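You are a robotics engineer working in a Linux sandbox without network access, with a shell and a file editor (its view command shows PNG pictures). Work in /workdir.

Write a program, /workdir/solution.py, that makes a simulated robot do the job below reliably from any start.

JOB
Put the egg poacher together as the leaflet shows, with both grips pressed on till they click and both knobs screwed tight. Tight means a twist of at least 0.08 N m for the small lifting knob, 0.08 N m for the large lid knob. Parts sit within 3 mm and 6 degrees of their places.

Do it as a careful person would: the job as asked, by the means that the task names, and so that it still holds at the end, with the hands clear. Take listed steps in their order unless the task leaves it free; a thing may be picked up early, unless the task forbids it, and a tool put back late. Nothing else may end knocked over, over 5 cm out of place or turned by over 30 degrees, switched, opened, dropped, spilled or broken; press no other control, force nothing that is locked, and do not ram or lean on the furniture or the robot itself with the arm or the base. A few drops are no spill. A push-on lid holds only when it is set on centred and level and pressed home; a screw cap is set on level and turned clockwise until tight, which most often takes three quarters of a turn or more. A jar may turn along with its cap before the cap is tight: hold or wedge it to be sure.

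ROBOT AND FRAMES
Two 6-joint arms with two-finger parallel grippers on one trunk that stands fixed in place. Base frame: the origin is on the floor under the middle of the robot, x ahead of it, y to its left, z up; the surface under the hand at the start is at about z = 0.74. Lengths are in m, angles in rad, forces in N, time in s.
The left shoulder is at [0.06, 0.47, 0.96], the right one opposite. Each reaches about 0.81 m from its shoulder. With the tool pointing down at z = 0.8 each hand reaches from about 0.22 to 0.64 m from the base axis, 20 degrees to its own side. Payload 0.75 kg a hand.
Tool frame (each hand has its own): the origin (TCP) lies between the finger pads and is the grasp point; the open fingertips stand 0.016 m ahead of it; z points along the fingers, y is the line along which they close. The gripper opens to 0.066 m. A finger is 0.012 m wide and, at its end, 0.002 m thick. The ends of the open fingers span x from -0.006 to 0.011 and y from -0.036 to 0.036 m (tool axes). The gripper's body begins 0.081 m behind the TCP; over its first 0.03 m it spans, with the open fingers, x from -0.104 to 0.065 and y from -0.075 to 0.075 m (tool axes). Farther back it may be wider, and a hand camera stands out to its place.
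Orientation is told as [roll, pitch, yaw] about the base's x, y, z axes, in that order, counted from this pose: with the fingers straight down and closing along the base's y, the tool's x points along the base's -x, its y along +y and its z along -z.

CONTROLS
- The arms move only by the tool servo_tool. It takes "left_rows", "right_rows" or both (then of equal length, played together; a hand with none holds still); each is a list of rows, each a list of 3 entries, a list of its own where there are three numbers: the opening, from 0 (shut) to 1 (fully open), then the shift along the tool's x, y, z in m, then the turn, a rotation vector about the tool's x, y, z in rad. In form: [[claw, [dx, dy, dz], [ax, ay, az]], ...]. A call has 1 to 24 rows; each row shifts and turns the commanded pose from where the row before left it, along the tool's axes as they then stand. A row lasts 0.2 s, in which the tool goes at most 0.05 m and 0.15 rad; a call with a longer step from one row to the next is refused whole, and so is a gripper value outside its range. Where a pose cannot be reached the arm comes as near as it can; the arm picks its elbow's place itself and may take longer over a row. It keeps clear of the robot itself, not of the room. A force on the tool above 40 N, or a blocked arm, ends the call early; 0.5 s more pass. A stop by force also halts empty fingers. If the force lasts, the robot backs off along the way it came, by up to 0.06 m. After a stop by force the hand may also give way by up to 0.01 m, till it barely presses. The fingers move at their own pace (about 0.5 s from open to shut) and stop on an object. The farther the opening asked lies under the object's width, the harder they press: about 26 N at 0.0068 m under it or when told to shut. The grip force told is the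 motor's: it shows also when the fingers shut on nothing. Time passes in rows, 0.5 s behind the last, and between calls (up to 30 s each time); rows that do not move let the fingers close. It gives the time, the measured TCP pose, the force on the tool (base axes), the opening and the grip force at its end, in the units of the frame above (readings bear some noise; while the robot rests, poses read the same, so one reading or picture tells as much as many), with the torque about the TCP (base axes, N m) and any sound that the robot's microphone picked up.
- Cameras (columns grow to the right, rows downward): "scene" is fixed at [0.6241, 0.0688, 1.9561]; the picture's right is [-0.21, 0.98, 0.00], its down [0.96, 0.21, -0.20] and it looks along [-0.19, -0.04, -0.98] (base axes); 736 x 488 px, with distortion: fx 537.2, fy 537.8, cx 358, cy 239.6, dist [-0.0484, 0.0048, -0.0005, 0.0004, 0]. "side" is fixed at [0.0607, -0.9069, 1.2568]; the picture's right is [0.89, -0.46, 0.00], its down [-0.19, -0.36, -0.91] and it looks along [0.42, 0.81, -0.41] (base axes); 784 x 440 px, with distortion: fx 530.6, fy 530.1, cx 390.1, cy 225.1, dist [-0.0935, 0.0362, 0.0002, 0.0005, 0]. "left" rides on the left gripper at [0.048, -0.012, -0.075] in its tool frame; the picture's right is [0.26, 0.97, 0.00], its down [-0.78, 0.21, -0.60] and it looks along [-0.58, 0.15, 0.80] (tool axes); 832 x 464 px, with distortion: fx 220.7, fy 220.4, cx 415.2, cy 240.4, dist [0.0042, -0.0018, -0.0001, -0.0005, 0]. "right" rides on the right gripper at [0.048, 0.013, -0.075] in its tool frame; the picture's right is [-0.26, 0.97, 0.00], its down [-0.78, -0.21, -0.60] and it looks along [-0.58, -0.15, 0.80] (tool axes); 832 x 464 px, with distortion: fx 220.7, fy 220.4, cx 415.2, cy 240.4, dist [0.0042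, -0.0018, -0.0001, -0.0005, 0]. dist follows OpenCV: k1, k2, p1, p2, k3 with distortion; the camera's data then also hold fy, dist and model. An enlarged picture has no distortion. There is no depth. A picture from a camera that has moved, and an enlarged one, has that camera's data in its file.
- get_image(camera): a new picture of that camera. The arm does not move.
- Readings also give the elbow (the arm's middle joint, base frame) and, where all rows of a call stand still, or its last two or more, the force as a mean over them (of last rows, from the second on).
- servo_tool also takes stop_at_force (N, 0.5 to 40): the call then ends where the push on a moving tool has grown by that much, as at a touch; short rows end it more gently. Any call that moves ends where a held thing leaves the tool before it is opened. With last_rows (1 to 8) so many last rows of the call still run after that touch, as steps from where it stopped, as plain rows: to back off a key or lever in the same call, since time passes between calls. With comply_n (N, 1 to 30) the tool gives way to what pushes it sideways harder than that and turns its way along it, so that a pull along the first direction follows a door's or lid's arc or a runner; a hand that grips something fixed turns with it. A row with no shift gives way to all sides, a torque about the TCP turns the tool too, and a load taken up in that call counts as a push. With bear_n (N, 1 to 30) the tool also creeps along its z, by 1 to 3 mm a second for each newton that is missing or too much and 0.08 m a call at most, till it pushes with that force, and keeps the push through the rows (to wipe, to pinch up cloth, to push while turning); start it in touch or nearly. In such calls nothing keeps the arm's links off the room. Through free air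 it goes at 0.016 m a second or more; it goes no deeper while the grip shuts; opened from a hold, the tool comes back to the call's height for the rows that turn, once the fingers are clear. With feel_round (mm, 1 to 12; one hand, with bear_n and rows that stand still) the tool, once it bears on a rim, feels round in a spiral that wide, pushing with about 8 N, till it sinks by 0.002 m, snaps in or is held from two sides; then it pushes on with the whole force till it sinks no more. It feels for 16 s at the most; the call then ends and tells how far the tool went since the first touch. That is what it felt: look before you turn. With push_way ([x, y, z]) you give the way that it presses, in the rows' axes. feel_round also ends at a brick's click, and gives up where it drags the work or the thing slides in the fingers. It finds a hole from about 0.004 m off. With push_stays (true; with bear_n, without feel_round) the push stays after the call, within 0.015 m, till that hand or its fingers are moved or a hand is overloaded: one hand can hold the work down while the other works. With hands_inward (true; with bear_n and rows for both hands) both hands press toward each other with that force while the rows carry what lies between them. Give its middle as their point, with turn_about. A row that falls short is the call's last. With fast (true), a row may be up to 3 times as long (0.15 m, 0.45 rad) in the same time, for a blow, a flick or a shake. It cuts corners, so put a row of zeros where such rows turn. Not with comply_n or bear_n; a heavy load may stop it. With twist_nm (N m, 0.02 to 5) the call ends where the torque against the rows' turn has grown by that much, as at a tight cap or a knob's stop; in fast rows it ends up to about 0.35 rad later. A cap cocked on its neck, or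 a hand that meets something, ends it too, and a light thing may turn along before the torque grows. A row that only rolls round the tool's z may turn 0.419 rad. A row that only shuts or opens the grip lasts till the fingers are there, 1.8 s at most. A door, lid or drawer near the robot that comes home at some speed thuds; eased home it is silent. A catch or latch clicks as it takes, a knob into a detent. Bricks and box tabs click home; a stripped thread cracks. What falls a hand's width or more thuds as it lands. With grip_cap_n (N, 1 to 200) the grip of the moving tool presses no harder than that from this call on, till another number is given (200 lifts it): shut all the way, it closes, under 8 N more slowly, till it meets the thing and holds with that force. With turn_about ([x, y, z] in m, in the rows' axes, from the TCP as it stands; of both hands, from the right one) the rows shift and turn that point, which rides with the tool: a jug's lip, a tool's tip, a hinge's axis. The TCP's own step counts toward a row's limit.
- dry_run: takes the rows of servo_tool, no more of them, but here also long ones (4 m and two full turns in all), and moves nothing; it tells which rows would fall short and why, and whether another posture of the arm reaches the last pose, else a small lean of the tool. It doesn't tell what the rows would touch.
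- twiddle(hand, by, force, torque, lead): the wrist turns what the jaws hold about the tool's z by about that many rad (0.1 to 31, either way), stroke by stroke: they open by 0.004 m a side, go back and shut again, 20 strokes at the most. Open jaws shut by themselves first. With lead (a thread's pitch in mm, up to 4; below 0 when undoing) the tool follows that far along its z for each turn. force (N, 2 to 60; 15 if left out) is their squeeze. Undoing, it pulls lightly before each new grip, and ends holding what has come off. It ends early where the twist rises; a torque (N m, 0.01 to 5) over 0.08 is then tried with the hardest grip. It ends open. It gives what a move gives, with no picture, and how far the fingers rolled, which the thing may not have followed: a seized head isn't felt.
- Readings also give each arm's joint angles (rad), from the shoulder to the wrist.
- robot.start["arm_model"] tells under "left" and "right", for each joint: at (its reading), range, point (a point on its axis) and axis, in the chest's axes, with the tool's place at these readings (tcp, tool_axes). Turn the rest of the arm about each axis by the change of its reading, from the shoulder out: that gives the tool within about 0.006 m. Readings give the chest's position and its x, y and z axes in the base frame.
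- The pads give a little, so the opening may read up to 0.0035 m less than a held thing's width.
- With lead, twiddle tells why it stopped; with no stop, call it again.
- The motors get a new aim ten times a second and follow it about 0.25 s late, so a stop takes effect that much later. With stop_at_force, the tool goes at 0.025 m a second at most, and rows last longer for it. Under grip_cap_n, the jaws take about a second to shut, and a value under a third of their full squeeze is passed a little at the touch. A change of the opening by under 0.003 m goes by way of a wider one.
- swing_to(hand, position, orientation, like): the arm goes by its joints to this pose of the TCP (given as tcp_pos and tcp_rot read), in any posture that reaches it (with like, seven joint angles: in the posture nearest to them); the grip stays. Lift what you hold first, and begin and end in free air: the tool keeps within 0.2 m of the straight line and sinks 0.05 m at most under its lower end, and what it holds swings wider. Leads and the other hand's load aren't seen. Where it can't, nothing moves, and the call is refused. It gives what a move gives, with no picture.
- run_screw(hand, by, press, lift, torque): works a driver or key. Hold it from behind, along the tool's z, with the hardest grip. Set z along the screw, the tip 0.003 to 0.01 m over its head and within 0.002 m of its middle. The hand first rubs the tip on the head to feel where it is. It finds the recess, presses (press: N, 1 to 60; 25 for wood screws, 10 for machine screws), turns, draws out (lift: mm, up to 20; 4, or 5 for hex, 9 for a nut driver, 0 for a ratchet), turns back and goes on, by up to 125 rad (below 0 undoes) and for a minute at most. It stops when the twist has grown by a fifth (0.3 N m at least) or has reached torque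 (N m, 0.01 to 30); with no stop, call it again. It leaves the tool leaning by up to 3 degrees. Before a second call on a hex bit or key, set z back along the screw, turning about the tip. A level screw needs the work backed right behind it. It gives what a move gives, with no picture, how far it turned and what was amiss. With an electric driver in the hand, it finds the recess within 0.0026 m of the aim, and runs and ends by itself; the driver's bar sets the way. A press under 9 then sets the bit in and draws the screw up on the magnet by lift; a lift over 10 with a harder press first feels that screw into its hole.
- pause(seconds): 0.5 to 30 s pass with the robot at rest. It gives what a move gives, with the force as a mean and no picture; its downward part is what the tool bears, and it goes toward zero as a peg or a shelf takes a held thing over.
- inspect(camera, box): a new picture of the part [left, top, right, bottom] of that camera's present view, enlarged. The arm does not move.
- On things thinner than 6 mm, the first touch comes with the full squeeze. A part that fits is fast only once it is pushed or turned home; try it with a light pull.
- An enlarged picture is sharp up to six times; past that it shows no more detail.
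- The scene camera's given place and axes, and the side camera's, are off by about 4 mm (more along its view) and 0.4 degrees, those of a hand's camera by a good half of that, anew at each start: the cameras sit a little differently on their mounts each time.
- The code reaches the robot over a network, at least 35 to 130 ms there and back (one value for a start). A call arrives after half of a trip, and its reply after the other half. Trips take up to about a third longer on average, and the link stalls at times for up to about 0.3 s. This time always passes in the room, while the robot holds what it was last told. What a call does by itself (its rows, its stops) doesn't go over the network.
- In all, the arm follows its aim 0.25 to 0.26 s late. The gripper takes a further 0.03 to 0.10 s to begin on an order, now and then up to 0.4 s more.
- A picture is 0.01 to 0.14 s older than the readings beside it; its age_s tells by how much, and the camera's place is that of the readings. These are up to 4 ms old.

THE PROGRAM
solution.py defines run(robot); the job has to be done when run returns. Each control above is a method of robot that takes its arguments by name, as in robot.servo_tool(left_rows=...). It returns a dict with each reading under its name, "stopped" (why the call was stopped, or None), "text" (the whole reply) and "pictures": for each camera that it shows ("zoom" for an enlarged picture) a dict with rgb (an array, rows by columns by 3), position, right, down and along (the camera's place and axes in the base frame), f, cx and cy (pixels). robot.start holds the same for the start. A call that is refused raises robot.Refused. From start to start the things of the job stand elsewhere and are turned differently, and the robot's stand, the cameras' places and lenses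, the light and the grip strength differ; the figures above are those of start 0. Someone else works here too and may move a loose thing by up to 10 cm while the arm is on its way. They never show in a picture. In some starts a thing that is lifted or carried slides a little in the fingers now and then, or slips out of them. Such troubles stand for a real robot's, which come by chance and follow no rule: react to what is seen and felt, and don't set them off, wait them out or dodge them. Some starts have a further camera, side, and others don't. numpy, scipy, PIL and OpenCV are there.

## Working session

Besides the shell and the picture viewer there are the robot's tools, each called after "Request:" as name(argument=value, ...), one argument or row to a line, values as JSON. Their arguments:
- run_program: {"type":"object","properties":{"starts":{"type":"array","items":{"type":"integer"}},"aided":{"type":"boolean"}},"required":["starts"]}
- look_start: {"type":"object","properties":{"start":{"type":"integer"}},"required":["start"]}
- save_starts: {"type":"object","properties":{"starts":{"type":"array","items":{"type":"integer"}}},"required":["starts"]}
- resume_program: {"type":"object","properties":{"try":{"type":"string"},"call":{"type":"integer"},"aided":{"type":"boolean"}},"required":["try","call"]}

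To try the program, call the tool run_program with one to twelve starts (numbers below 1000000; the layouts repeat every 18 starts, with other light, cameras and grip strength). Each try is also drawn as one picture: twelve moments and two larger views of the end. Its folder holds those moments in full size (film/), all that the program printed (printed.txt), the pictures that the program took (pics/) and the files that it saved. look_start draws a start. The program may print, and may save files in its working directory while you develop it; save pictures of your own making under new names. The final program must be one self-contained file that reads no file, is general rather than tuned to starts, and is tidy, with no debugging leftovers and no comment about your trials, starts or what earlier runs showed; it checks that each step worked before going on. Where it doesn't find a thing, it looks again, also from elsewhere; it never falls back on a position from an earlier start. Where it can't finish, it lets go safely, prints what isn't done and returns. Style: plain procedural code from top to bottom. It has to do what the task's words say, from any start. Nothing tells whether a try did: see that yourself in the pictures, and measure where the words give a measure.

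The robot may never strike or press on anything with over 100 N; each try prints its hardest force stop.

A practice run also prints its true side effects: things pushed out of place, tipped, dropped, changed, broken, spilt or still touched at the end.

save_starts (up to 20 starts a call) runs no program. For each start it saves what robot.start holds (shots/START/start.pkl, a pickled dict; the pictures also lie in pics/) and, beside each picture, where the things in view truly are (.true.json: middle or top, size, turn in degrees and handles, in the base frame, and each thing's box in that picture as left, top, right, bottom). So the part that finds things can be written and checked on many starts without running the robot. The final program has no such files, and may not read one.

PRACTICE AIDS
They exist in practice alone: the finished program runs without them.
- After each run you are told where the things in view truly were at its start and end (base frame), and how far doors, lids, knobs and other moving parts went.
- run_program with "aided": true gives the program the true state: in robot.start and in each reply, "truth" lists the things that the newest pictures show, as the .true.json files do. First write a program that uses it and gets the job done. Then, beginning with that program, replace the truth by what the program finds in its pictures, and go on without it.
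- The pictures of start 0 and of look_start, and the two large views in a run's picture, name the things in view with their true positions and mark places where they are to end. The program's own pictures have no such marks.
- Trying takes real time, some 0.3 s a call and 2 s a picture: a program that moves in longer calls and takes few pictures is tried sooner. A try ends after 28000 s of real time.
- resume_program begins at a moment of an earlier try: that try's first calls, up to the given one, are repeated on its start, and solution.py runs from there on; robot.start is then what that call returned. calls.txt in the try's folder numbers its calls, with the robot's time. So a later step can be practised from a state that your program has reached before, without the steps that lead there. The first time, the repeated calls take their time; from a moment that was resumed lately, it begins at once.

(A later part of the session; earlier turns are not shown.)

View /workdir/runs/042_start79678/film.png

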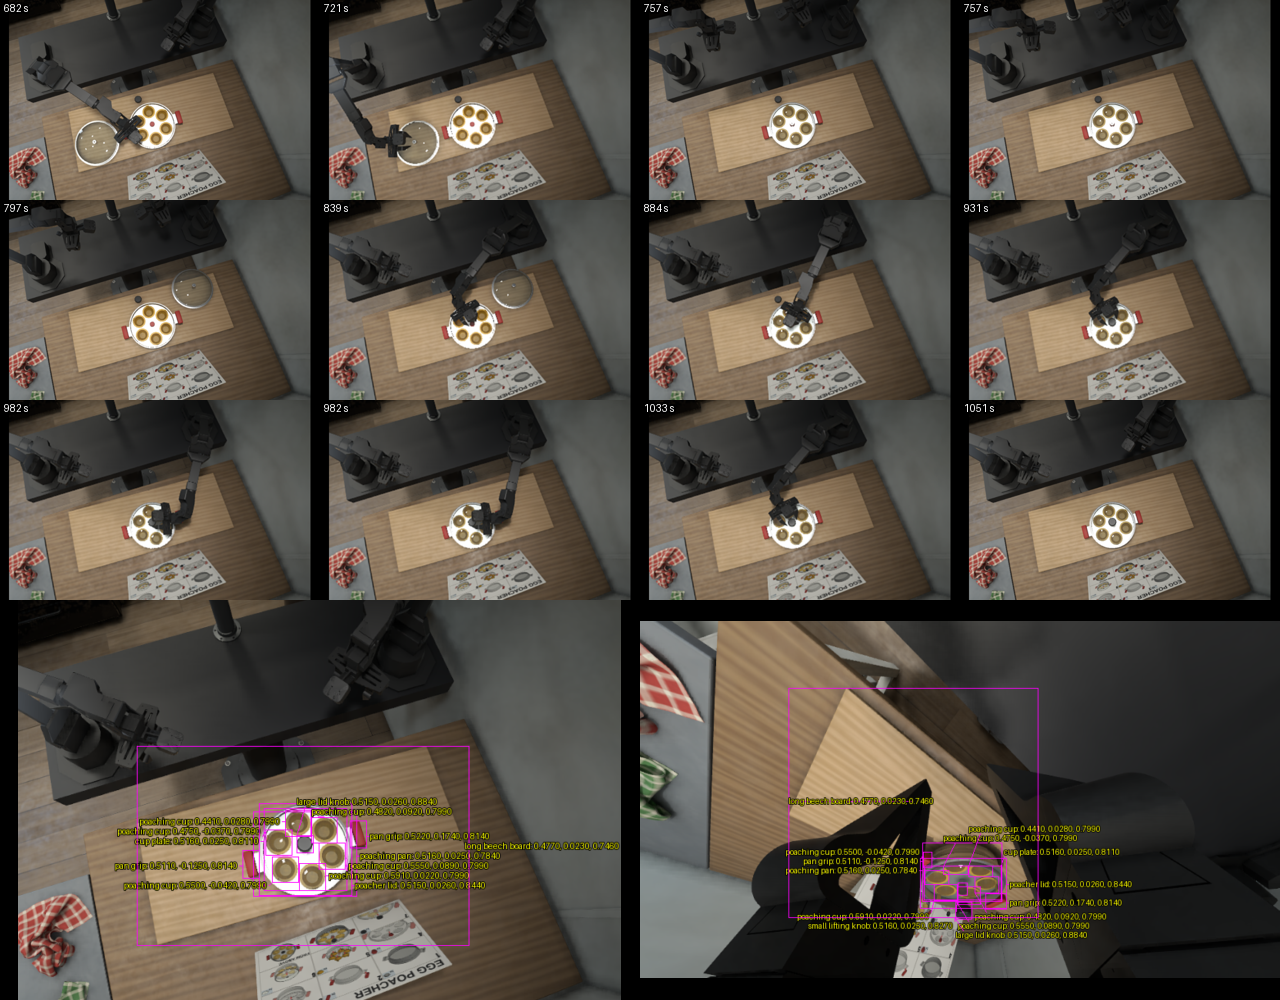

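```bash
cd /workdir && sed -n 1,540p solution.py
```

```text
"""Puts the egg poacher together: grips, cup plate, lifting knob, six cups, lid, lid knob.

The parts are found by fitting their outlines to pictures. One Kalman filter holds the poses of the parts and
cameras and the errors of both arms, so that every picture from a hand also tells where that hand truly is.
"""
import collections
import functools
import itertools

import cv2
import numpy as np
from scipy.linalg import block_diag, eigh
from scipy.spatial.transform import Rotation

cv2.setNumThreads(1)

MM = 0.001
DEG = np.pi / 180
UP = np.array([0.0, 0.0, 1.0])
HANDS = ("left", "right")
SIDE = {"left": 1, "right": -1}
OTHER = {"left": "right", "right": "left"}
TABLE_Z = 0.740
BOARD_Z = 0.752
TIPPED = 45 * DEG


class Mishap(Exception):
    """Something is not as the step expects it."""


# ---------------------------------------------------------------- poses

def turn(vector):
    return cv2.Rodrigues(np.asarray(vector, float))[0]


def turn_z(angle):
    return turn([0, 0, angle])


def turn_vector(matrix):
    return Rotation.from_matrix(matrix).as_rotvec()


def frame(place=(0, 0, 0), axes=np.eye(3)):
    pose = np.eye(4)
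    pose[:3, :3], pose[:3, 3] = axes, place
    return pose


def inverse(pose):
    return frame(-pose[:3, :3].T @ pose[:3, 3], pose[:3, :3].T)


def carry(pose, points):
    return np.asarray(points) @ pose[:3, :3].T + pose[:3, 3]


def nudged(pose, change):
    """The pose shifted by change[:3] and turned about its own origin by change[3:]."""
    return frame(pose[:3, 3] + change[:3], turn(change[3:]) @ pose[:3, :3])


def shifted(pose, shift):
    return frame(pose[:3, 3] + shift, pose[:3, :3])


def gap(pose, goal):
    """The change that nudges pose to goal."""
    return np.r_[goal[:3, 3] - pose[:3, 3], turn_vector(goal[:3, :3] @ pose[:3, :3].T)]


def lever(offset):
    """Maps a small change at one point of a body to the same change at a point that lies offset away."""
    matrix = np.eye(6)
    matrix[:3, 3:] = [[0, offset[2], -offset[1]], [-offset[2], 0, offset[0]], [offset[1], -offset[0], 0]]
    return matrix


def length(vectors):
    return np.linalg.norm(vectors, axis=-1)


def unit(vectors):
    return vectors / np.maximum(length(vectors), 1e-12)[..., None]


def wrapped(angle, period=2 * np.pi):
    return (angle + period / 2) % period - period / 2


def heading(pose):
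    return np.arctan2(pose[1, 0] - pose[0, 1], pose[0, 0] + pose[1, 1])


def tilt(pose):
    return np.arccos(np.clip(pose[2, 2], -1, 1))


def level(pose):
    return frame(pose[:3, 3], turn_z(heading(pose)))


def grid(xs, ys, z=0.0):
    return np.array([(x, y, z) for x in xs for y in ys])


# ---------------------------------------------------------------- shapes (given in mm)

def lathe(profile, sharp=(), at=(0, 0), holes=()):
    """A turned surface. The profile (radius, height) runs up the outside; sharp lists corners that show as lines."""
    points = np.array(profile, float) * MM
    steps = np.diff(points, axis=0)
    return {"points": points, "normals": unit(np.c_[steps[:, 1], -steps[:, 0]]), "sharp": sharp,
            "at": np.array([*at, 0.0]) * MM, "holes": holes}


BLOCK_SIGNS = np.array(list(itertools.product((-1, 1), repeat=3)))
BLOCK_FACES = [np.flatnonzero(BLOCK_SIGNS[:, axis] == sign) for axis in range(3) for sign in (-1, 1)]
BLOCK_EDGES = [(*np.intersect1d(BLOCK_FACES[a], BLOCK_FACES[b]), a, b)
               for a, b in itertools.combinations(range(6), 2) if a // 2 != b // 2]


def block(corners, rounding=0.0, tracked=True):
    """A solid with six faces, swollen by the rounding; its corners come in the order of BLOCK_SIGNS."""
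    corners = np.array(corners, float) * MM
    middles = np.array([corners[face].mean(0) for face in BLOCK_FACES])
    normals = unit(np.array([np.cross(corners[f[3]] - corners[f[0]], corners[f[2]] - corners[f[1]])
                             for f in BLOCK_FACES]))
    normals *= np.sign(np.sum(normals * (middles - corners.mean(0)), 1))[:, None]
    return {"corners": corners, "normals": normals, "offsets": np.sum(normals * middles, 1),
            "rounding": rounding * MM, "tracked": tracked}


def box(middle, size, rounding=0.0, tracked=True):
    return block(np.array(middle) + BLOCK_SIGNS * (np.array(size) / 2 - rounding), rounding, tracked)


def shape(lathes=(), blocks=(), tint=None):
    points = [part["at"] + [r, 0, z] for part in lathes for r, z in part["points"]]
    points += [corner for part in blocks for corner in part["corners"]]
    middle = UP * (np.max(points, 0) + np.min(points, 0)) / 2
    return {"lathes": lathes, "blocks": blocks, "tint": tint, "middle": middle,
            "radius": length(np.array(points) - middle).max() + 3 * MM}


FINGER_BLADE = [(-18.3, 4.6, -31.4), (-1.55, 0, 15.5), (-18.3, 19.8, -31.4), (-1.55, 1.9, 15.5),
                (18.4, 4.6, -31.4), (8.35, 0, 15.5), (18.4, 19.8, -31.4), (8.35, 1.9, 15.5)]


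def fingers(width):
    """The shape of a hand's fingers in its tool frame."""
    half, blocks = width / MM / 2, [box((0, 0, -80), (40, 160, 20), tracked=False)]
    for side in (-1, 1):
        blocks += [block((np.array(FINGER_BLADE) + [0, half, 0]) * [1, side, 1]),
                   box((15, side * (half + 15), -44), (20, 21, 20), tracked=False),
                   box((-3, side * (half + 16), -52), (46, 22, 38), tracked=False)]
    return shape(blocks=blocks)


@functools.lru_cache
def hand_solids(width):
    """The blocks that make up a whole hand, stacked; the tracked ones are the fingers' blades."""
    body = [((52, 0, -80), (20, 44, 22)), ((-55, 0, -112), (100, 48, 56)), ((0, 0, -155), (70, 110, 150))]
    blocks = fingers(width)["blocks"] + [box(middle, size, tracked=False) for middle, size in body]
    return {key: np.array([part[key] for part in blocks]) for key in blocks[0]}


HOLE_RADIUS = 30.4
HOLE_ANGLES = np.radians(range(30, 360, 60))
HOLES = [(76 * np.cos(angle), 76 * np.sin(angle)) for angle in HOLE_ANGLES]
SHAPES = {
    "board": shape(blocks=[box((0, 0, 6), (350, 900, 12), 2.5)], tint="light"),
    "pan": shape([lathe([(0, 0), (106.5, 0), (112.6, 6), (112.6, 43), (119.8, 45), (119.8, 62), (124, 63.7), (124, 64),
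                         (119, 64), (117, 61), (117, 47), (110, 47), (110, 8), (106, 4), (0, 4)],
                        sharp=(7, 8, 10, 11, 13))],
                 [part for side in (-1, 1) for part in (box((side * 139.3, 0, 50.2), (46, 53.9, 3.4), 0.6),
                                                        box((side * 150, 0, 57), (5.4, 39.8, 13), 0.8))]),
    "plate": shape([lathe([(0, 0), (115.3, 0), (115.3, 2.9), (9.8, 2.9), (9.8, 14.2), (8.8, 15.2), (2.9, 15.2),
                           (2.9, 24), (2, 25), (0, 25)], sharp=(2,), holes=HOLES)]
                   + [lathe([(HOLE_RADIUS + 0.1, 2.9), (HOLE_RADIUS, 2.9), (HOLE_RADIUS, 0), (HOLE_RADIUS + 0.1, 0)],
                            sharp=(1,), at=at) for at in HOLES]),
    "lid": shape([lathe([(113, 0), (116, 0), (116, 8), (123.9, 9.2), (123.9, 9.6), (115.7, 11.6), (115.7, 21.1),
                         (112.7, 21.3), (113, 0), (116, 0)], sharp=(4, 6, 7)),
                  lathe([(0, 48.2), (10.8, 48.2), (10.8, 59.8), (9.8, 60.8), (2.9, 60.8), (2.9, 68.8), (2, 69.8),
                         (0, 69.8)])]),
    "cup": shape([lathe([(0, 0), (16.7, 0), (23.3, 6), (28, 17), (29, 27.3), (34.9, 27.3), (34.9, 29.1), (27.4, 29.1),
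                         (25.5, 17), (21, 7), (16, 2), (0, 2)], sharp=(6, 7))],
                 [box((31, 0, 37.9), (3.7, 15.8, 20), 1)], "yellow"),
    "grip": shape(blocks=[box((0, 0, 11), (26, 70, 22), 4.2)], tint="red"),
    "small knob": shape([lathe([(0, 0), (9, 0), (9, 4.6), (13, 10.2), (13, 23), (10, 26), (0, 26)], sharp=(5,))],
                        tint="red"),
    "large knob": shape([lathe([(0, 0), (10.5, 0), (10.5, 5), (20, 10.4), (20, 24.8), (17, 28), (0, 28)], sharp=(5,))],
                        tint="grey"),
}


def spread(start, end, spacing):
    count = int(np.clip(length(end - start) / spacing, 1, 40))
    return start + (np.arange(count)[:, None] + 0.5) / count * (end - start)


def lathe_lines(part, eye, spacing):
    """Yields points, directions and outward normals of the lines that show from the eye, and which are outline."""
    points, normals, eye = part["points"], part["normals"], eye - part["at"]
    for index in range(1, len(points) - 1):
        (radius, height), before, after = points[index], normals[index - 1], normals[index]
        if before[0] * after[1] - before[1] * after[0] <= 0 and index not in part["sharp"]:
            continue
        angles = np.linspace(0, 2 * np.pi, int(np.clip(2 * np.pi * radius / spacing, 6, 240)), endpoint=False)
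        out = np.c_[np.cos(angles), np.sin(angles), 0 * angles]
        faces = [n[0] * (out @ eye - radius) + n[1] * (eye[2] - height) > 0 for n in (before, after)]
        outline = faces[0] != faces[1]
        shown = faces[0] | faces[1] if index in part["sharp"] else outline
        out, mean = out[shown], unit(before + after)
        yield (part["at"] + radius * out + height * UP, out[:, [1, 0, 2]] * [-1, 1, 0], mean[0] * out + mean[1] * UP,
               outline[shown])
    for start, end, normal in zip(points, points[1:], normals):
        if normal[0] < 0.1 or length(end - start) < 3 * MM:
            continue
        cosine = (start[0] + normal[1] * (start[1] - eye[2]) / normal[0]) / max(length(eye[:2]), 1e-9)
        for sign in (-1, 1) if abs(cosine) < 0.95 else ():
            angle = np.arctan2(eye[1], eye[0]) + sign * np.arccos(cosine)
            out = np.array([np.cos(angle), np.sin(angle), 0])
            low, high = start[0] * out + start[1] * UP, end[0] * out + end[1] * UP
            yield part["at"] + spread(low, high, spacing), unit(high - low), normal[0] * out + normal[1] * UP, True


def block_lines(part, eye, spacing, alone):
    faces = part["normals"] @ eye > part["offsets"] + part["rounding"]
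    for first, second, a, b in BLOCK_EDGES if part["tracked"] else ():
        if faces[a] != faces[b]:
            start, end = part["corners"][first], part["corners"][second]
            out = unit(np.cross(end - start, start - eye))
            out *= np.sign(out @ (part["normals"][a] + part["normals"][b]))
            yield spread(start, end, spacing) + part["rounding"] * out, unit(end - start), out, alone


def shape_lines(form, eye, spacing):
    pieces = [piece for part in form["lathes"] for piece in lathe_lines(part, eye, spacing)]
    pieces += [piece for part in form["blocks"] for piece in block_lines(part, eye, spacing / 2, not form["lathes"])]
    points, ways, outs = (np.concatenate([np.broadcast_to(p[k], p[0].shape) for p in pieces]) for k in range(3))
    return points, ways, outs, np.concatenate([np.broadcast_to(p[3], len(p[0])) for p in pieces])


def lathe_hides(part, eye, rays):
    eye = eye - part["at"]
    (r0, z0), (r1, z1) = part["points"][:-1].T, part["points"][1:].T
    flat = z0 == z1
    slope = (r1 - r0) / np.where(flat, 1, z1 - z0)
    base, rise = r0 + slope * (eye[2] - z0), slope * rays[:, 2:]
    a = np.sum(rays[:, :2] ** 2, 1)[:, None] - rise ** 2
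    b = (rays[:, :2] @ eye[:2])[:, None] - base * rise
    with np.errstate(invalid="ignore", divide="ignore"):
        root = np.sqrt(b * b - a * (eye[:2] @ eye[:2] - base ** 2))
        part_way = np.stack([(-b - root) / a, (-b + root) / a])
        heights = eye[2] + part_way * rays[:, 2:]
        walls = (part_way > 0) & (part_way < 1) & ((heights - z0) * (heights - z1) < 0)
        part_way = (z0[flat] - eye[2]) / rays[:, 2:]
        spots = eye[:2] + part_way[..., None] * rays[:, None, :2]
        floors = (part_way > 0) & (part_way < 1) & ((length(spots) - r0[flat]) * (length(spots) - r1[flat]) < 0)
        for hole in part["holes"]:
            floors &= length(spots - np.array(hole) * MM) > HOLE_RADIUS * MM
    return walls.any((0, 2)) | floors.any(1)


def block_hides(part, eye, rays, margin):
    room = part["offsets"] + 0.6 * part["rounding"] + margin - part["normals"] @ eye
    pace = rays @ part["normals"].T
    part_way = room / np.where(pace == 0, 1e-12, pace)
    return np.where(pace < 0, part_way, 0).max(1).clip(0) < np.where(pace >= 0, part_way, 1).min(1).clip(max=1)


def shape_hides(form, eye, points, margin=0.0):
    """Which points the shape hides from the eye; all in the shape's frame."""
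    rays = points - eye
    nearest = np.clip(rays @ (form["middle"] - eye) / np.sum(rays ** 2, 1), 0, 1)
    hidden = length(eye + nearest[:, None] * rays - form["middle"]) < form["radius"]
    if hidden.any():
        rays = rays[hidden]
        hidden[hidden] = np.any([lathe_hides(part, eye, rays) for part in form["lathes"]]
                                + [block_hides(part, eye, rays, margin) for part in form["blocks"]], axis=0)
    return hidden


# ---------------------------------------------------------------- the arms' geometry

FULL_OPENING = 0.066
TOOL_DOWN = np.diag([-1.0, 1.0, -1.0])
SHOULDER = {hand: np.array([0.06, 0.47 * SIDE[hand], 0.96]) for hand in HANDS}
UPPER_ARM = np.array([0.0596, 0.0, 0.3])
FOREARM = 0.3
WRIST_TO_TCP = 0.1997
JOINT_AXES = np.eye(3)[[2, 1, 1, 2, 1, 2]]
JOINT_LINKS = np.array([0 * UP, UPPER_ARM, FOREARM * UP, 0 * UP, 0 * UP, WRIST_TO_TCP * UP])
JOINT_LOW = np.array([-3.054, -1.815, 0.035, -3.054, -1.833, -3.054])
JOINT_HIGH = np.array([3.054, 1.222, 3.107, 3.054, 2.199, 3.054])


def read_pose(reading, hand):
    axes = Rotation.from_euler("xyz", reading[hand + "_tcp_rot"]).as_matrix() @ TOOL_DOWN
    return frame(reading[hand + "_tcp_pos"], axes)


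def read_joints(reading, hand):
    return solve_arm(hand, read_pose(reading, hand))


def arm_chain(hand, joints):
    """A point on each joint's axis, the axes, and the tool's pose."""
    place, axes, points, ways = SHOULDER[hand], np.eye(3), [], []
    for angle, axis, link in zip(joints, JOINT_AXES, JOINT_LINKS):
        points.append(place)
        ways.append(axes @ axis)
        axes = axes @ turn(angle * axis)
        place = place + axes @ link
    return np.array(points), np.array(ways), frame(place, axes)


def arm_jacobian(hand, joints):
    points, ways, tool = arm_chain(hand, joints)
    return np.c_[np.cross(ways, tool[:3, 3] - points), ways].T


def wrist_offset(hand, pose):
    return pose[:3, 3] - WRIST_TO_TCP * pose[:3, 2] - SHOULDER[hand]


def solve_arm(hand, pose):
    """The joint angles for a tool pose, with the elbow up; the arm is stretched toward what it cannot reach."""
    wrist, upper = wrist_offset(hand, pose), length(UPPER_ARM)
    bend = np.arccos(np.clip((wrist @ wrist - upper ** 2 - FOREARM ** 2) / (2 * upper * FOREARM), -1, 1))
    slant = np.arctan2(length(wrist[:2]), wrist[2]) - np.arctan2(FOREARM * np.sin(bend), upper + FOREARM * np.cos(bend))
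    waist, crank = np.arctan2(wrist[1], wrist[0]), np.arctan2(UPPER_ARM[0], UPPER_ARM[2])
    rest = (turn_z(waist) @ turn([0, slant + bend, 0])).T @ pose[:3, :3]
    return np.array([waist, slant - crank, bend + crank, np.arctan2(rest[1, 2], rest[0, 2]),
                     np.arccos(np.clip(rest[2, 2], -1, 1)), np.arctan2(rest[2, 1], -rest[2, 0])])


# ---------------------------------------------------------------- what is believed about the world

CUPS = [f"cup {n}" for n in range(1, 7)]
GRIPS = ["grip 1", "grip 2"]
KNOBS = ["small knob", "large knob"]
LARGE = ["pan", "plate", "lid"]
FASTENED = GRIPS + KNOBS
THINGS = ["board"] + LARGE + GRIPS + CUPS + KNOBS
KIND = {name: name.rstrip(" 123456") for name in THINGS}

# An arm's errors, six numbers each: its joints' offsets, their sag, and a rest at the tool that changes as it moves.
OFFSET_SPREAD = np.array([1.0, 1.5, 2.0, 2.5, 2.5, 3.0]) * DEG
SAG_SPREAD = np.array([0.01, 0.25, 0.25, 0.2, 0.2, 0.1]) * DEG
REST_SPREAD = np.repeat([0.4 * MM, 0.12 * DEG], 3)

SIZES = {name: 6 for name in THINGS + ["scene", "left camera", "right camera", "left base", "right base"]}
SIZES.update(left=18, right=18)
SLOT = {name: slice(end - size, end) for (name, size), end in zip(SIZES.items(), np.cumsum(list(SIZES.values())))}
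COUNT = sum(SIZES.values())

# How far a thing may stray unseen: standing loose, when it is gripped or let go, and sliding in the fingers.
LOOSE = np.array([2 * MM, 2 * MM, 0.2 * MM, 0.1 * DEG, 0.1 * DEG, 2 * DEG])
HANDLED = np.repeat([1.2 * MM, 2.5 * DEG], 3)
SLIDING = np.array([3 * MM, 0.3 * MM, 3 * MM, 1 * DEG, 6 * DEG, 1 * DEG])

belief = {}


def start_belief(start):
    belief.update(value={}, holder=dict.fromkeys(THINGS), cov=np.zeros((COUNT, COUNT)), lost={}, missed=set(),
                  felt={}, reading=start, joints={hand: read_joints(start, hand) for hand in HANDS})
    believe("scene", camera_pose(start["pictures"]["scene"]), [5 * MM, 5 * MM, 10 * MM] + [0.5 * DEG] * 3)
    for hand in HANDS:
        mount = inverse(read_pose(start, hand)) @ camera_pose(start["pictures"][hand])
        believe(hand + " camera", mount, [2.5 * MM] * 3 + [0.25 * DEG] * 3, hand)
        believe(hand + " base", frame(SHOULDER[hand]), [4 * MM] * 3 + [0.25 * DEG] * 3)
        believe(hand, np.zeros(18), np.r_[OFFSET_SPREAD, SAG_SPREAD, REST_SPREAD])
        # The joints' errors turn the tool by degrees but shift it by millimetres only.
        filter_update(locate(hand)[1][:3], np.zeros(3), np.full(3, 7 * MM))


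def believe(name, value, spread, holder=None):
    """Starts afresh on one entry. The pose of a thing with a holder counts in that hand's or part's frame."""
    belief["value"][name], belief["holder"][name] = value, holder
    belief["cov"][SLOT[name]] = 0
    belief["cov"][:, SLOT[name]] = 0
    doubt(name, spread)


def doubt(name, spread):
    belief["cov"][SLOT[name], SLOT[name]] += np.diag(np.square(spread))


def doubt_turn(name, spread):
    """Allows for a part having turned about its own axis."""
    belief["cov"][SLOT[name], SLOT[name]][3:, 3:] += np.outer(*2 * [spread * belief["value"][name][:3, 2]])


def snapshot():
    return {key: belief[key].copy() for key in ("value", "holder", "cov")}


def recall(saved):
    belief.update({key: entry.copy() for key, entry in saved.items()})


def known(names=THINGS):
    return [name for name in names if name in belief["value"]]


def forget(name):
    belief["lost"][name] = pose_of(name)
    belief["holder"][name] = None
    del belief["value"][name]


def riders(name):
    """All that a hand or a part carries, directly or not."""
    return [rider for other in known() if belief["holder"][other] == name for rider in (other, *riders(other))]


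def take_reading(reading):
    """Takes new joint readings; the farther an arm has gone, the less is known of the rest of its error."""
    belief["reading"] = reading
    for hand in HANDS:
        joints = read_joints(reading, hand)
        keep = 0.93 * np.exp(-length(joints - belief["joints"][hand]))
        rest = slice(SLOT[hand].stop - 6, SLOT[hand].stop)
        belief["joints"][hand] = joints
        belief["value"][hand] = belief["value"][hand] * np.repeat([1, 1, keep], 6)
        belief["cov"][rest] *= keep
        belief["cov"][:, rest] *= keep
        belief["cov"][rest, rest] += np.diag(REST_SPREAD ** 2) * (1 - keep ** 2)


def joint_loads(hand, joints):
    """How hard the arm's weight turns each joint, as a share of the most that it can."""
    points, ways, tool = arm_chain(hand, joints)
    masses = [(1, 0.8, (points[1] + 2 * points[2]) / 3), (2, 0.75, (points[2] + points[3]) / 2),
              (5, 0.6, carry(tool, [-0.015, 0, -0.1]))]
    torques = [sum(mass * np.cross(at - point, -UP) @ way for last, mass, at in masses if last >= joint)
               for joint, (point, way) in enumerate(zip(points, ways))]
    return np.array(torques) / [1, 0.85, 0.35, 0.06, 0.06, 0.009]


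def joint_errors(hand, joints):
    errors = belief["value"][hand]
    return errors[:6] + errors[6:12] * joint_loads(hand, joints)


def base_error(hand):
    return belief["value"][hand + " base"] @ frame(-SHOULDER[hand])


def locate_tool(hand):
    joints = belief["joints"][hand]
    bent = joints + joint_errors(hand, joints)
    pose = nudged(base_error(hand) @ arm_chain(hand, bent)[2], belief["value"][hand][12:])
    slope, jacobian = np.zeros((6, COUNT)), arm_jacobian(hand, bent)
    slope[:, SLOT[hand]] = np.c_[jacobian, jacobian * joint_loads(hand, joints), np.eye(6)]
    slope[:, SLOT[hand + " base"]] = lever(pose[:3, 3] - SHOULDER[hand])
    return pose, slope


def joints_for(hand, pose):
    """What the joints read when the tool truly is at this pose."""
    bent = solve_arm(hand, inverse(base_error(hand)) @ nudged(pose, -belief["value"][hand][12:]))
    return bent - joint_errors(hand, bent)


def locate(name):
    """The pose of a hand, camera or thing in the world, and how it changes with the filter's numbers."""
    if name in HANDS:
        return locate_tool(name)
    pose, slope, axes = belief["value"][name], np.zeros((6, COUNT)), np.eye(3)
    if belief["holder"][name]:
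        holder, slope = locate(belief["holder"][name])
        pose, axes = holder @ pose, holder[:3, :3]
        slope = lever(pose[:3, 3] - holder[:3, 3]) @ slope
    slope[:, SLOT[name]] = np.kron(np.eye(2), axes)
    return pose, slope


def pose_of(name):
    return locate(name)[0]


def place_of(name):
    return pose_of(name)[:3, 3]


def middle_of(name, pose=None):
    return carry(pose_of(name) if pose is None else pose, SHAPES[KIND[name]]["middle"])


def hand_over(name, holder, spread):
    """From now on the part rides with this hand or part, or with none."""
    pose, slope = locate(name)
    if holder:
        base, base_slope = locate(holder)
        slope = np.kron(np.eye(2), base[:3, :3].T) @ (slope - lever(pose[:3, 3] - base[:3, 3]) @ base_slope)
        pose = inverse(base) @ pose
    mapping = np.eye(COUNT)
    mapping[SLOT[name]] = slope
    belief["cov"] = mapping @ belief["cov"] @ mapping.T
    belief["value"][name], belief["holder"][name] = pose, holder
    doubt(name, spread)


def changed(values, change):
    return {name: value + change[SLOT[name]] if name in HANDS else nudged(value, change[SLOT[name]])
            for name, value in values.items()}


def filter_gain(slope, weight):
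    """The gain for measurements of slope @ state whose inverse covariance is weight."""
    spread = belief["cov"] @ slope.T
    return np.linalg.solve((np.eye(len(slope)) + weight @ slope @ spread).T, spread.T).T


def filter_narrow(gain, slope, weight):
    cov = belief["cov"] - gain @ weight @ slope @ belief["cov"]
    belief["cov"] = (cov + cov.T) / 2


def filter_update(slope, misses, spread):
    weight = np.diag(1 / np.square(spread))
    gain = filter_gain(slope, weight)
    belief["value"] = changed(belief["value"], gain @ weight @ misses)
    filter_narrow(gain, slope, weight)


# ---------------------------------------------------------------- fitting outlines to pictures

WAYS = 8
MISFIT, POOR_FIT, GOOD_FIT = 0.42, 0.5, 0.88
NUDGED = np.array([4 * MM, 4 * MM, 2 * MM, 2 * DEG, 2 * DEG, 4 * DEG])
RANDOM = np.random.default_rng(0)
```

```bash
cd /workdir && sed -n 541,1030p solution.py
```

```text
def camera_pose(picture):
    axes = Rotation.from_matrix(np.c_[picture["right"], picture["down"], picture["along"]]).as_matrix()
    return frame(picture["position"], axes)


def make_shot(camera, picture):
    image = cv2.GaussianBlur(np.float32(picture["rgb"]), (0, 0), 0.8)
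    red, green, blue = np.moveaxis(image + 4, 2, 0)
    tints = {"yellow": np.clip((np.log(green / blue) - 1.5 * np.abs(np.log(red / green)) - 0.14) / 0.2, 0, 1),
             "red": np.clip((0.66 - green / red) / 0.12, 0, 1) * np.clip((blue / green - 0.62) / 0.12, 0, 1),
             "grey": np.clip((blue / red - 0.62) / 0.24, 0, 0.5), "light": 3 * np.log(red)}
    return {"camera": camera if camera == "scene" else camera + " camera", "image": image, "tints": tints,
            "focal": np.array([picture["f"], picture.get("fy", picture["f"])]),
            "centre": np.array([picture["cx"], picture["cy"]]), "dist": np.array(picture.get("dist", np.zeros(5))),
            "size": np.array(image.shape[1::-1])}


def project(shot, points):
    """Pixels of points in the camera's frame."""
    x, y = np.clip(points[..., :2] / np.maximum(points[..., 2:], 1e-4), -2.5, 2.5).T
    k1, k2, p1, p2, k3 = shot["dist"]
    r2 = np.minimum(x * x + y * y, 1.2 * np.sum((shot["size"] / 2 / shot["focal"]) ** 2))
    scale = 1 + r2 * (k1 + r2 * (k2 + r2 * k3))
    bent = [x * scale + 2 * p1 * x * y + p2 * (r2 + 2 * x * x), y * scale + 2 * p2 * x * y + p1 * (r2 + 2 * y * y)]
    return np.array(bent).T * shot["focal"] + shot["centre"]


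def inside(shot, pixels, border=4):
    return np.all((pixels >= border) & (pixels < shot["size"] - border), -1)


def sample(image, pixels):
    pixels = np.float32(pixels)
    return cv2.remap(image, pixels[..., 0], pixels[..., 1], cv2.INTER_LINEAR, borderMode=cv2.BORDER_REPLICATE)


def scenery():
    """Pose, its slope and shape of all that can show in a picture."""
    forms = {name: SHAPES[KIND[name]] for name in known()}
    forms.update({hand: fingers(belief["reading"][hand + "_grip_width"]) for hand in HANDS})
    return {name: (*locate(name), form) for name, form in forms.items()}


def arm_balls(hand, joints, tool):
    """Middles and radii of balls that enclose an arm and its hand, all but the fingers."""
    points = arm_chain(hand, joints)[0]
    links = np.r_[np.linspace(points[1], points[2], 7), np.linspace(points[2], points[3], 7)]
    body = [(0, y, -0.075) for y in (-0.06, -0.03, 0, 0.03, 0.06)] + [(0.045, 0, -0.075)]
    body += [(x, 0, -0.11) for x in (-0.085, -0.045, 0)] + [(0, 0, -0.15)]
    return np.r_[links, carry(tool, body)], np.repeat([0.055, 0.034, 0.045], [14, 9, 1])


def hidden_by_arms(shot, scene, eye, points):
    hidden = np.zeros(len(points), bool)
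    rays = points - eye
    for hand in HANDS:
        middles, radii = arm_balls(hand, belief["joints"][hand], scene[hand][0])
        if shot["camera"] == hand + " camera":
            middles, radii = middles[:14], radii[:14]
        nearest = np.clip(rays @ (middles - eye).T / np.sum(rays ** 2, 1)[:, None], 0, 1)
        hidden |= np.any(length(eye + nearest[..., None] * rays[:, None] - middles) < radii, 1)
    return hidden


def visible_lines(shot, names):
    """For each name, the points of its lines that should show in the picture, in its own frame."""
    scene, camera = scenery(), pose_of(shot["camera"])
    eye, lines = camera[:3, 3], {}
    for name in names:
        pose, _, form = scene[name]
        own_eye = carry(inverse(pose), eye)
        middle = carry(inverse(camera) @ pose, form["middle"])
        spacing = 6 * max(middle[2], 0.07) / shot["focal"][0]
        points, ways, outs, outline = shape_lines(form, own_eye, spacing)
        seen = carry(inverse(camera) @ pose, points)
        keep = np.flatnonzero((seen[:, 2] > 0.02) & inside(shot, project(shot, seen)))
        keep = keep[~shape_hides(form, own_eye, points[keep] + 0.4 * MM * outs[keep])]
        for other, (other_pose, _, other_form) in scene.items():
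            if other not in (name, "board") and len(keep):
                spots = carry(inverse(other_pose) @ pose, points[keep] + 1.5 * MM * unit(own_eye - points[keep]))
                keep = keep[~shape_hides(other_form, carry(inverse(other_pose), eye), spots,
                                         1.2 * MM if other in HANDS else -1.5 * MM)]
        keep = keep[~hidden_by_arms(shot, scene, eye, carry(pose, points[keep]))]
        if len(keep) >= 6:
            lines[name] = {"points": points[keep], "ways": ways[keep], "outs": outs[keep], "outline": outline[keep],
                           "tint": form["tint"], "share": len(keep) / len(points)}
    return lines


def draw_lines(shot, lines):
    """Adds to the lines their pixels and normals as now believed, and how the pixels move with the thing."""
    camera, camera_slope = locate(shot["camera"])
    for name, line in lines.items():
        pose, slope = locate(name)
        view = inverse(camera) @ pose
        seen = carry(view, line["points"])
        pixels = project(shot, seen)
        flow = np.stack([(project(shot, seen + 1e-5 * axis) - pixels) / 1e-5 for axis in camera[:3, :3]], 2)
        along, out = (np.einsum("nij,nj->ni", flow, line[key] @ pose[:3, :3].T) for key in ("ways", "outs"))
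        normals = unit(along[:, ::-1] * [1, -1])
        normals *= np.where(np.sum(normals * out, 1) < 0, -1, 1)[:, None]
        arms = line["points"] @ pose[:3, :3].T
        flow = np.dstack([flow, np.cross(arms[:, None], flow)])
        line.update(pixels=pixels, normals=normals, flow=flow, across=np.einsum("ni,nij->nj", normals, flow),
                    slope=slope - lever(pose[:3, 3] - camera[:3, 3]) @ camera_slope,
                    noise=np.hypot(0.45, 0.15 * MM * shot["focal"][0] / np.maximum(seen[:, 2], 0.02)))


def edge_maps(shot):
    """For each of WAYS directions, how clearly each pixel lies on an edge that faces that way (0 to 255)."""
    if "edges" not in shot:
        image = shot["image"]
        soft = cv2.GaussianBlur(image, (0, 0), 2.5)
        light = soft.mean(2, keepdims=True) + 20
        dx, dy = (cv2.Sobel(image - 0.7 * soft, -1, *order, scale=1 / 8) / light for order in ((1, 0), (0, 1)))
        xx, xy, yy = np.sum(dx * dx, 2), np.sum(dx * dy, 2), np.sum(dy * dy, 2)
        total = xx + yy + 1e-9
        strength = 255 * total / (total + 0.04 ** 2)
        shot["edges"] = [np.uint8(strength * np.clip((float(np.cos(a)) * (xx - yy) + float(np.sin(a)) * 2 * xy)
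                                                     / total * 2.2 - 1.1, 0, 1))
                         for a in np.arange(WAYS) * 2 * np.pi / WAYS]
    return shot["edges"]


def near_edge_maps(shot, reach):
    size = 2 * int(reach) + 1
    return np.array([cv2.blur(cv2.dilate(edges, np.ones((size, size), np.uint8)), (size, size))
                     for edges in edge_maps(shot)])


def line_scores(shot, maps, pixels, normals, tint, outline, reach):
    """How well each point of each trial placing (trials by points by 2) lies on an edge of the right kind."""
    def index(spots):
        spots = np.clip(np.rint(spots), 0, shot["size"] - 1).astype(np.int32)
        return spots[..., 1], spots[..., 0]

    ways = np.rint(np.arctan2(normals[..., 1], normals[..., 0]) * WAYS / np.pi).astype(int) % WAYS
    scores = maps[(ways, *index(pixels))] / np.float32(255)
    if tint:
        step = (reach + 1) * normals
        fall = shot["tints"][tint][index(pixels - step)] - shot["tints"][tint][index(pixels + step)]
        scores = scores + fall.clip(-1, 1) * outline
    return scores * inside(shot, pixels, 1)


def edge_profiles(shot, line, reach):
    """Looks across each point of a line, in half pixels; gives where the edges lie, how strong and how clear."""
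    steps = np.arange(-reach - 1.5, reach + 1.6, 0.5)
    spots = line["pixels"][:, None] + steps[:, None] * line["normals"][:, None]
    along = line["normals"][:, None, ::-1] * [1.5, -1.5]
    before, middle, after = (sample(shot["image"], spots + k * along) for k in (-1, 0, 1))
    colours = (before + middle + after) / 3
    light = colours.mean((1, 2))[:, None] + 20
    change = length(colours[:, 2:] - colours[:, :-2]) / light
    sideways, trust = length(after - before)[:, 2:-2] / 3 / light, 1
    if line["tint"] == "red":
        # A red part ends where the red ends; an edge with bright red beyond it is only that of its shaded side.
        red = sample(shot["tints"]["red"], spots) * line["outline"][:, None]
        glow = red * colours[..., 0]
        beyond = np.pad(glow, ((0, 0), (0, 3)), "edge")[:, 7:] / (np.percentile(glow, 95) + 1)
        trust = 1 - 0.85 * np.clip((beyond - 0.3) / 0.15, 0, 1)
        change = np.hypot(change, 0.08 * (red[:, 2:] - red[:, :-2]))
    low, peak, high = change[:, :-2], change[:, 1:-1], change[:, 2:]
    clear = trust * peak ** 2 / (peak ** 2 + 0.04 ** 2) * (peak >= low) * (peak > high) * (sideways < 0.6 * peak)
    return steps[2:-2] + 0.25 * np.clip((high - low) / np.maximum(2 * peak - low - high, 1e-9), -1, 1), peak, clear


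def doubtful_modes(lines):
    """The changes of the belief, each of one standard deviation, that move the lines most, and by how many pixels."""
    values, vectors = eigh(belief["cov"], driver="ev")
    root = vectors * np.sqrt(values.clip(0))
    moves = np.concatenate([line["across"] @ (line["slope"] @ root) for line in lines.values()])
    modes = eigh(moves.T @ moves, driver="ev")[1]
    sizes = np.percentile(np.abs(moves @ modes), 97, axis=0) + 1e-9
    chosen = np.argsort(-sizes)[:np.clip(np.sum(sizes > 0.7), 1, 14)]
    return root @ modes[:, chosen], sizes[chosen]


def search_widely(shot, lines, modes, sizes):
    """Tries many mixtures of the modes, from coarse to fine, and returns the one that fits the picture best."""
    picks = {name: RANDOM.permutation(len(line["pixels"]))[:max(360 // len(lines), 40)] for name, line in lines.items()}
    flows = {name: np.float32(line["flow"][picks[name]] @ (line["slope"] @ modes)) for name, line in lines.items()}
    trials = np.r_[np.zeros((1, len(sizes))), 1.2 * RANDOM.standard_normal((1500, len(sizes)))]
    reach = np.clip(sizes.max() / 2, 2, 16)
    for _ in range(int(np.log(reach) / np.log(1.6)) + 2):
        maps = near_edge_maps(shot, reach)
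        scores = np.hstack([line_scores(shot, maps, np.float32(line["pixels"][picks[name]])
                                        + np.moveaxis(flows[name] @ np.float32(trials.T), 2, 0),
                                        np.float32(line["normals"][picks[name]]), line["tint"],
                                        line["outline"][picks[name]], reach) for name, line in lines.items()])
        best = trials[np.argsort(0.004 * np.sum(trials ** 2, 1) - scores.mean(1))[:40]]
        steps = np.minimum(reach / sizes / np.sqrt(len(sizes)) * 1.5, 0.6)
        trials = np.r_[best, np.repeat(best, 14, 0) + steps * RANDOM.standard_normal((560, len(sizes)))]
        reach = max(reach / 1.6, 1)
    return best[0]


def search_nearby(shot, lines, modes, sizes, mixture):
    """Lets many mixtures near the one that is drawn slide onto their nearest edges, and returns the best."""
    across = np.concatenate([line["across"] @ line["slope"] @ modes for line in lines.values()])
    noise = np.concatenate([line["noise"] for line in lines.values()])
    places, _, clear = map(np.concatenate, zip(*(edge_profiles(shot, line, 18) for line in lines.values())))
    below = np.maximum.accumulate(np.where(clear > 0.3, places, -99), 1)
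    above = np.minimum.accumulate(np.where(clear > 0.3, places, 99)[:, ::-1], 1)[:, ::-1]
    nearest, clear = np.where(places - below < above - places, below, above), cv2.dilate(clear, np.ones((1, 7)))
    trials = mixture + RANDOM.standard_normal((120, len(sizes))) * np.minimum(6 / sizes, 1.2) * RANDOM.random((120, 1))
    trials[0] = mixture
    for reach in (5, 4, 3, 2, 1.5, 1):
        moved = trials @ across.T - across @ mixture
        index = np.arange(len(across)), np.clip(np.rint(2 * moved).astype(int) + places.shape[1] // 2, 0,
                                                places.shape[1] - 1)
        misses = nearest[index] - moved
        weights = 1 / (1 + (misses / np.maximum(reach, 2 * noise)) ** 2) ** 2
        normal = (weights[:, None] * across.T) @ across + 4 * np.eye(len(sizes))
        trials = trials + np.linalg.solve(normal, ((weights * misses) @ across - 4 * trials)[..., None])[..., 0]
    return trials[np.argmax(np.sum(weights * clear[index], 1) - 0.5 * np.sum(trials ** 2, 1))]


def line_equations(shot, line, reach):
    """The normal equations for a small change of the thing's pose that lays its lines on the picture's edges."""
    places, peak, clear = edge_profiles(shot, line, reach)
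    pick = np.arange(len(places)), np.argmax(clear * peak ** 0.3 * np.exp(-0.7 * (places / reach) ** 2), 1)
    misses, clear, noise = places[pick], clear[pick], line["noise"]
    weights = clear * inside(shot, line["pixels"]) / (1 + (misses / np.maximum(2 * noise, reach / 2.5)) ** 2) ** 2
    line["on edge"] = (clear > 0.3) & (np.abs(misses) < 2.5 * noise)
    weights = weights / noise ** 2 / (2 + weights.sum() / 40)
    return line["across"].T @ (weights[:, None] * line["across"]), line["across"].T @ (weights * misses)


def fit_lines(shot, names):
    """Fits the named things to a picture, updates the belief with those that fit, and returns their lines."""
    prior = belief["value"]
    lines = visible_lines(shot, names)
    if not lines:
        return lines
    draw_lines(shot, lines)
    modes, sizes = doubtful_modes(lines)
    mixture = search_widely(shot, lines, modes, sizes) if sizes.max() > 3 else 0 * sizes
    belief["value"] = changed(prior, modes @ mixture)
    draw_lines(shot, lines)
    change = modes @ search_nearby(shot, lines, modes, sizes, mixture)
    belief["value"] = changed(prior, change)
    lines = visible_lines(shot, names)
    for count, reach in enumerate((3, 2.5, 2.5, 2.5)):
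        draw_lines(shot, lines)
        equations = {name: line_equations(shot, line, reach) for name, line in lines.items()}
        used = [name for name in lines if count == 0 or lines[name]["on edge"].mean() >= POOR_FIT]
        if not used:
            belief["value"] = prior
            return lines
        slope = np.concatenate([lines[name]["slope"] for name in used])
        weight = block_diag(*[equations[name][0] for name in used])
        gain = filter_gain(slope, weight)
        change = gain @ (np.concatenate([equations[name][1] for name in used]) + weight @ slope @ change)
        belief["value"] = changed(prior, change)
    filter_narrow(gain, slope, weight)
    return lines


def fit_of(name, *views, unseen=0.0):
    """The share of the lines of a part, and of what it carries, that lie on edges."""
    found = [view[part]["on edge"] for view in views for part in (name, *riders(name))
             if part in view and view[part]["share"] > 0.15]
    return np.concatenate(found).mean() if sum(map(len, found)) > 12 else unseen


def try_fit(shot, name, measure=fit_of):
    """How well and where a part fits the picture; the belief stays as it is."""
    before = snapshot()
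    fit, value = measure(name, fit_lines(shot, [name, *riders(name)])), belief["value"][name]
    recall(before)
    return fit, value


def observe(shot, names):
    """Like fit_lines, but a part that fits clearly better a little way off is taken to have shifted."""
    before = snapshot()
    lines = fit_lines(shot, names)
    after, shifts = snapshot(), {}
    for name in [name for name in THINGS if name in lines and fit_of(name, lines, unseen=1) < 0.75]:
        holder = belief["holder"][name]
        if holder in THINGS and name in FASTENED or any(name in riders(base) for base in shifts):
            continue
        stray = NUDGED if holder != "pan" and (holder or name in LARGE[1:]) else 2 * LOOSE
        doubt(name, 2 * SLIDING if holder in HANDS else stray)
        fit, value = try_fit(shot, name)
        likely = holder != "plate" or length(value[:2, 3] - belief["value"][name][:2, 3]) < 5 * MM
        if likely and fit > max(fit_of(name, lines) + 0.12, 0.65):
            shifts[name] = value, stray
        recall(after)
    if not shifts:
        return lines
    recall(before)
    for name, (value, stray) in shifts.items():
        belief["value"][name] = value
        doubt(name, stray / 2)
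    return fit_lines(shot, names)


# ---------------------------------------------------------------- moving

STIFFNESS = np.array([43.0, 265.0, 227.0, 40.0, 37.0, 10.4])
FOLDED_REACH, FULL_REACH = 0.22, 0.59
LEAST_BEND = 0.25
ROW_SHIFT, ROW_TURN, ROW_JOINT = 0.049, 0.148, 0.3
TRAVEL_Z = 0.925
CAMERA_MOUNT = np.array([47.7, -12.6, -75]) * MM
ROOM_WIDTH = 0.6
STAND_FRONT, STAND_Z = 0.183, 0.835
LEAFLET_FOOT, LEAFLET_WIDTH = 0.19, 0.6

drive = {}


def start_drive(robot):
    """Keeps for each hand its aim and opening, which way its joints last turned and how they hang off their aim."""
    drive.update(robot=robot, heard="", lenses={camera: make_shot(camera, robot.start["pictures"][camera])
                                                for camera in ("scene", *HANDS)})
    for hand in HANDS:
        tool, camera = read_pose(robot.start, hand), camera_pose(robot.start["pictures"][hand])
        mount = frame(CAMERA_MOUNT * [1, SIDE[hand], 1], tool[:3, :3].T @ camera[:3, :3])
        drive[hand] = {"aim": tool, "opening": FULL_OPENING, "way": np.zeros(6), "hang": np.zeros(6),
                       "touching": False, "mount": mount, "bias": gap(tool @ mount, camera)[:3]}


def tool_pose(place, yaw=0.0, lean=(0.0, 0.0)):
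    return frame(place, turn([*lean, 0]) @ turn_z(yaw) @ TOOL_DOWN)


def tool_numbers(hand, pose):
    """Place, yaw and lean of a tool pose; the yaw is counted so that the wrist never passes its stop."""
    axis = np.cross(UP, -pose[:3, 2])
    lean = unit(axis) * np.arctan2(length(axis), -pose[2, 2])
    joints = solve_arm(hand, pose)
    near = joints[0] - joints[5] - joints[3] * np.cos(joints[4])
    return np.r_[pose[:3, 3], near + wrapped(heading(turn(-lean) @ pose[:3, :3] @ TOOL_DOWN) - near), lean[:2]]


def straight_path(hand, start, end, step):
    a, b = tool_numbers(hand, start), tool_numbers(hand, end)
    count = int(max(length((b - a)[:3]) / step, length((b - a)[3:]) / 0.13)) + 1
    return [tool_pose(c[:3], c[3], c[4:]) for c in np.linspace(a, b, count + 1)[1:]]


def within_reach(hand, pose):
    wrist = wrist_offset(hand, pose)
    excess = length(wrist[:2]) - np.sqrt(FULL_REACH ** 2 - wrist[2] ** 2)
    return shifted(pose, -max(excess, 0) * unit(wrist * [1, 1, 0]))


def play(hand, aims, opening=None, **options):
    """Sets the opening, if one is given, and then sends the hand's aim through these poses."""
    state, still = drive[hand], [[0.0] * 3, [0.0] * 3]
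    rows = [] if opening is None else [still]
    state["opening"] = state["opening"] if opening is None else min(opening, FULL_OPENING)
    for aim in aims:
        change = gap(state["aim"], aim)
        count = int(max(length(change[:3]) / ROW_SHIFT, length(change[3:]) / ROW_TURN)) + 1
        for _ in range(count):
            rows.append((change.reshape(2, 3) / count @ state["aim"][:3, :3]).tolist())
            state["aim"] = nudged(state["aim"], change / count)
    rows = [[float(state["opening"] / FULL_OPENING), *row] for row in rows + [still]]
    for first in range(0, len(rows), 24):
        reply = drive["robot"].servo_tool(**options, **{hand + "_rows": rows[first:first + 24]})
        take_reading(reply)
        drive["heard"] += "".join(line for line in reply["text"].splitlines() if "heard" in line)
        if reply["stopped"] or "out of reach" in reply["text"]:
            state.update(aim=read_pose(reply, hand), way=np.zeros(6), touching=True)
            if "torque grew" not in (reply["stopped"] or ""):
                raise Mishap(reply["stopped"] or f"the {hand} hand fell short of its aim")
            break
    return reply


def joint_lags(hand, joints):
    """How far each joint trails its aim under the arm's weight, and how much farther by friction while it turns."""
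    load = abs(joint_loads(hand, joints)[1])
    return np.radians([0, -1.7, 0.9, 0, -0.5, 0]) * load, np.radians([0.2, 0.1 + 0.72 * load, 0.28, 0.06, 0.04, 0.1])


def follow(hand, track, push=None, **options):
    """Leads the joints along a track, aiming past it by what weight, friction and a downward push (N) take up."""
    state, joints, aims = drive[hand], belief["joints"][hand], []
    if not state["touching"]:
        sag, friction = joint_lags(hand, joints)
        state["hang"] = wrapped(solve_arm(hand, state["aim"]) - joints) - sag - friction * state["way"]
    track = [step for a, b in zip([joints] + track, track)
             for step in np.linspace(a, b, int(np.abs(b - a).max() / ROW_JOINT) + 2)[1:]]
    for before, after in zip([joints] + track, track):
        state["way"] = np.clip(state["way"] + (after - before) / (0.04 * DEG), -1, 1)
        sag, friction = joint_lags(hand, after)
        give = arm_jacobian(hand, after)[2] * (push or 0) / STIFFNESS
        aims.append(arm_chain(hand, after + state["hang"] + sag + friction * state["way"] - give)[2])
    state["touching"] = push is not None
    return play(hand, aims, **options)


def joint_change(hand, goal, point):
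    """How to turn the joints to reach the goal, best at this point of the world.

    The three big joints stick, so the wrist does the work wherever they would have to turn back only a little.
    """
    joints = belief["joints"][hand]
    change = joints_for(hand, goal) - joints
    stuck = (change * drive[hand]["way"] <= 0) & (np.abs(change) < [0.2 * DEG, 0.12 * DEG, 0.8 * DEG, 0, 0, 0])
    slope = np.diag([1, 1, 0.7, 0.04, 0.04, 0.04]) @ lever(point - goal[:3, 3]) @ arm_jacobian(hand, joints + change)
    change[~stuck] += np.linalg.lstsq(np.r_[slope[:, ~stuck], 0.02 * np.eye(6)[:, ~stuck]],
                                      np.r_[slope[:, stuck] @ change[stuck], np.zeros(6)], rcond=None)[0]
    return change * ~stuck


def go(hand, goal, step=0.03, point=None, **options):
    joints = belief["joints"][hand]
    end = joints + joint_change(hand, goal, goal[:3, 3] if point is None else point)
    path = straight_path(hand, arm_chain(hand, joints)[2], arm_chain(hand, end)[2], step)
    return follow(hand, [solve_arm(hand, pose) for pose in path], **options)


def settle(hand, goal, tolerance, point=None):
    """Goes to the goal and corrects until the point, which rides with the hand, is within the tolerance."""
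    point = goal[:3, 3] if point is None else point
    for _ in range(6):
        miss, change = carry(pose_of(hand) @ inverse(goal), point) - point, gap(pose_of(hand), goal)
        if length(miss * [1, 1, 0.7]) < tolerance and length(change[3:]) < 1.5 * DEG or push_felt(hand) > 12:
            break
        go(hand, goal if length(miss) > 4 * MM else nudged(pose_of(hand), 0.7 * change), 0.012, point)


def eased(hand, pose):
    """A pose on the way, changed so that the wrist is never straight and neither hand nor elbow meets a wall."""
    wrist = wrist_offset(hand, pose) * [1, 1, 0]
    pose = shifted(pose, max(FOLDED_REACH - length(wrist), 0) * unit(wrist))
    waist, _, _, roll, bend, _ = solve_arm(hand, pose)
    lack = max(LEAST_BEND - bend * (np.cos(roll) + 0.6 * abs(np.sin(roll))), 0)
    pose = nudged(pose, np.r_[0, 0, 0, 0.8 * lack * turn_z(waist)[:, 1]])
    if "board" not in known():
        return pose
    sides = carry(pose, hand_solids(FULL_OPENING)["corners"])[..., 1] - place_of("board")[1]
    return shifted(pose, [0, min(ROOM_WIDTH - sides.max(), 0) + max(-ROOM_WIDTH - sides.min(), 0), 0])


def travel(hand, goal, height=TRAVEL_Z, **options):
    """Rises till the tool is at this height, crosses over and comes down to the goal."""
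    start, goal = pose_of(hand), within_reach(hand, goal)
    first, second = (within_reach(hand, shifted(pose, max(height - pose[2, 3], 0) * UP)) for pose in (start, goal))
    rise, cross, sink = (straight_path(hand, a, b, 0.035) if length(gap(a, b)) > 0.1 * MM else []
                         for a, b in ((start, first), (first, second), (second, goal)))
    path = rise + [eased(hand, pose) for pose in cross] + sink
    return follow(hand, [joints_for(hand, pose) for pose in path], **options)


def park(hand, place=(0.2, 0.26, 1.0)):
    place = np.array(place) * [1, SIDE[hand], 1]
    x, y, _ = place - SHOULDER[hand]
    if length(place_of(hand) - place) > 0.03:
        travel(hand, tool_pose(place, np.arctan2(y, x)), 0.96)


def grip_width(hand):
    return belief["reading"][hand + "_grip_width"]


def push_felt(hand):
    return belief["reading"][hand + "_force"][2]


def take_shot(camera, picture):
    """An arm may creep on after its last reading; the place of its camera then tells where its joints stand."""
    if camera in HANDS:
        tool = shifted(camera_pose(picture), -drive[camera]["bias"]) @ inverse(drive[camera]["mount"])
        if length(gap(tool, read_pose(belief["reading"], camera))[:3]) > 1.1 * MM:
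            belief["joints"][camera] = solve_arm(camera, tool)
    return make_shot(camera, picture)


def look(camera):
    return take_shot(camera, drive["robot"].get_image(camera=camera)["pictures"][camera])


def look_closely(camera, point, radius):
    """An enlarged picture of what is within the radius around a point."""
    lens = drive["lenses"][camera]
    middle = carry(inverse(pose_of(lens["camera"])), point)
    size = np.clip(2 * radius * lens["focal"][1] / max(middle[2], MM) / lens["size"][1], 1 / 6, 0.9) * lens["size"]
    corner = np.clip(project(lens, middle) - size / 2, 0, lens["size"] - size)
    reply = drive["robot"].inspect(camera=camera, box=[int(edge) for edge in (*corner, *(corner + size))])
    return take_shot(camera, reply["pictures"]["zoom"])


def close_up(camera, name, pose):
```

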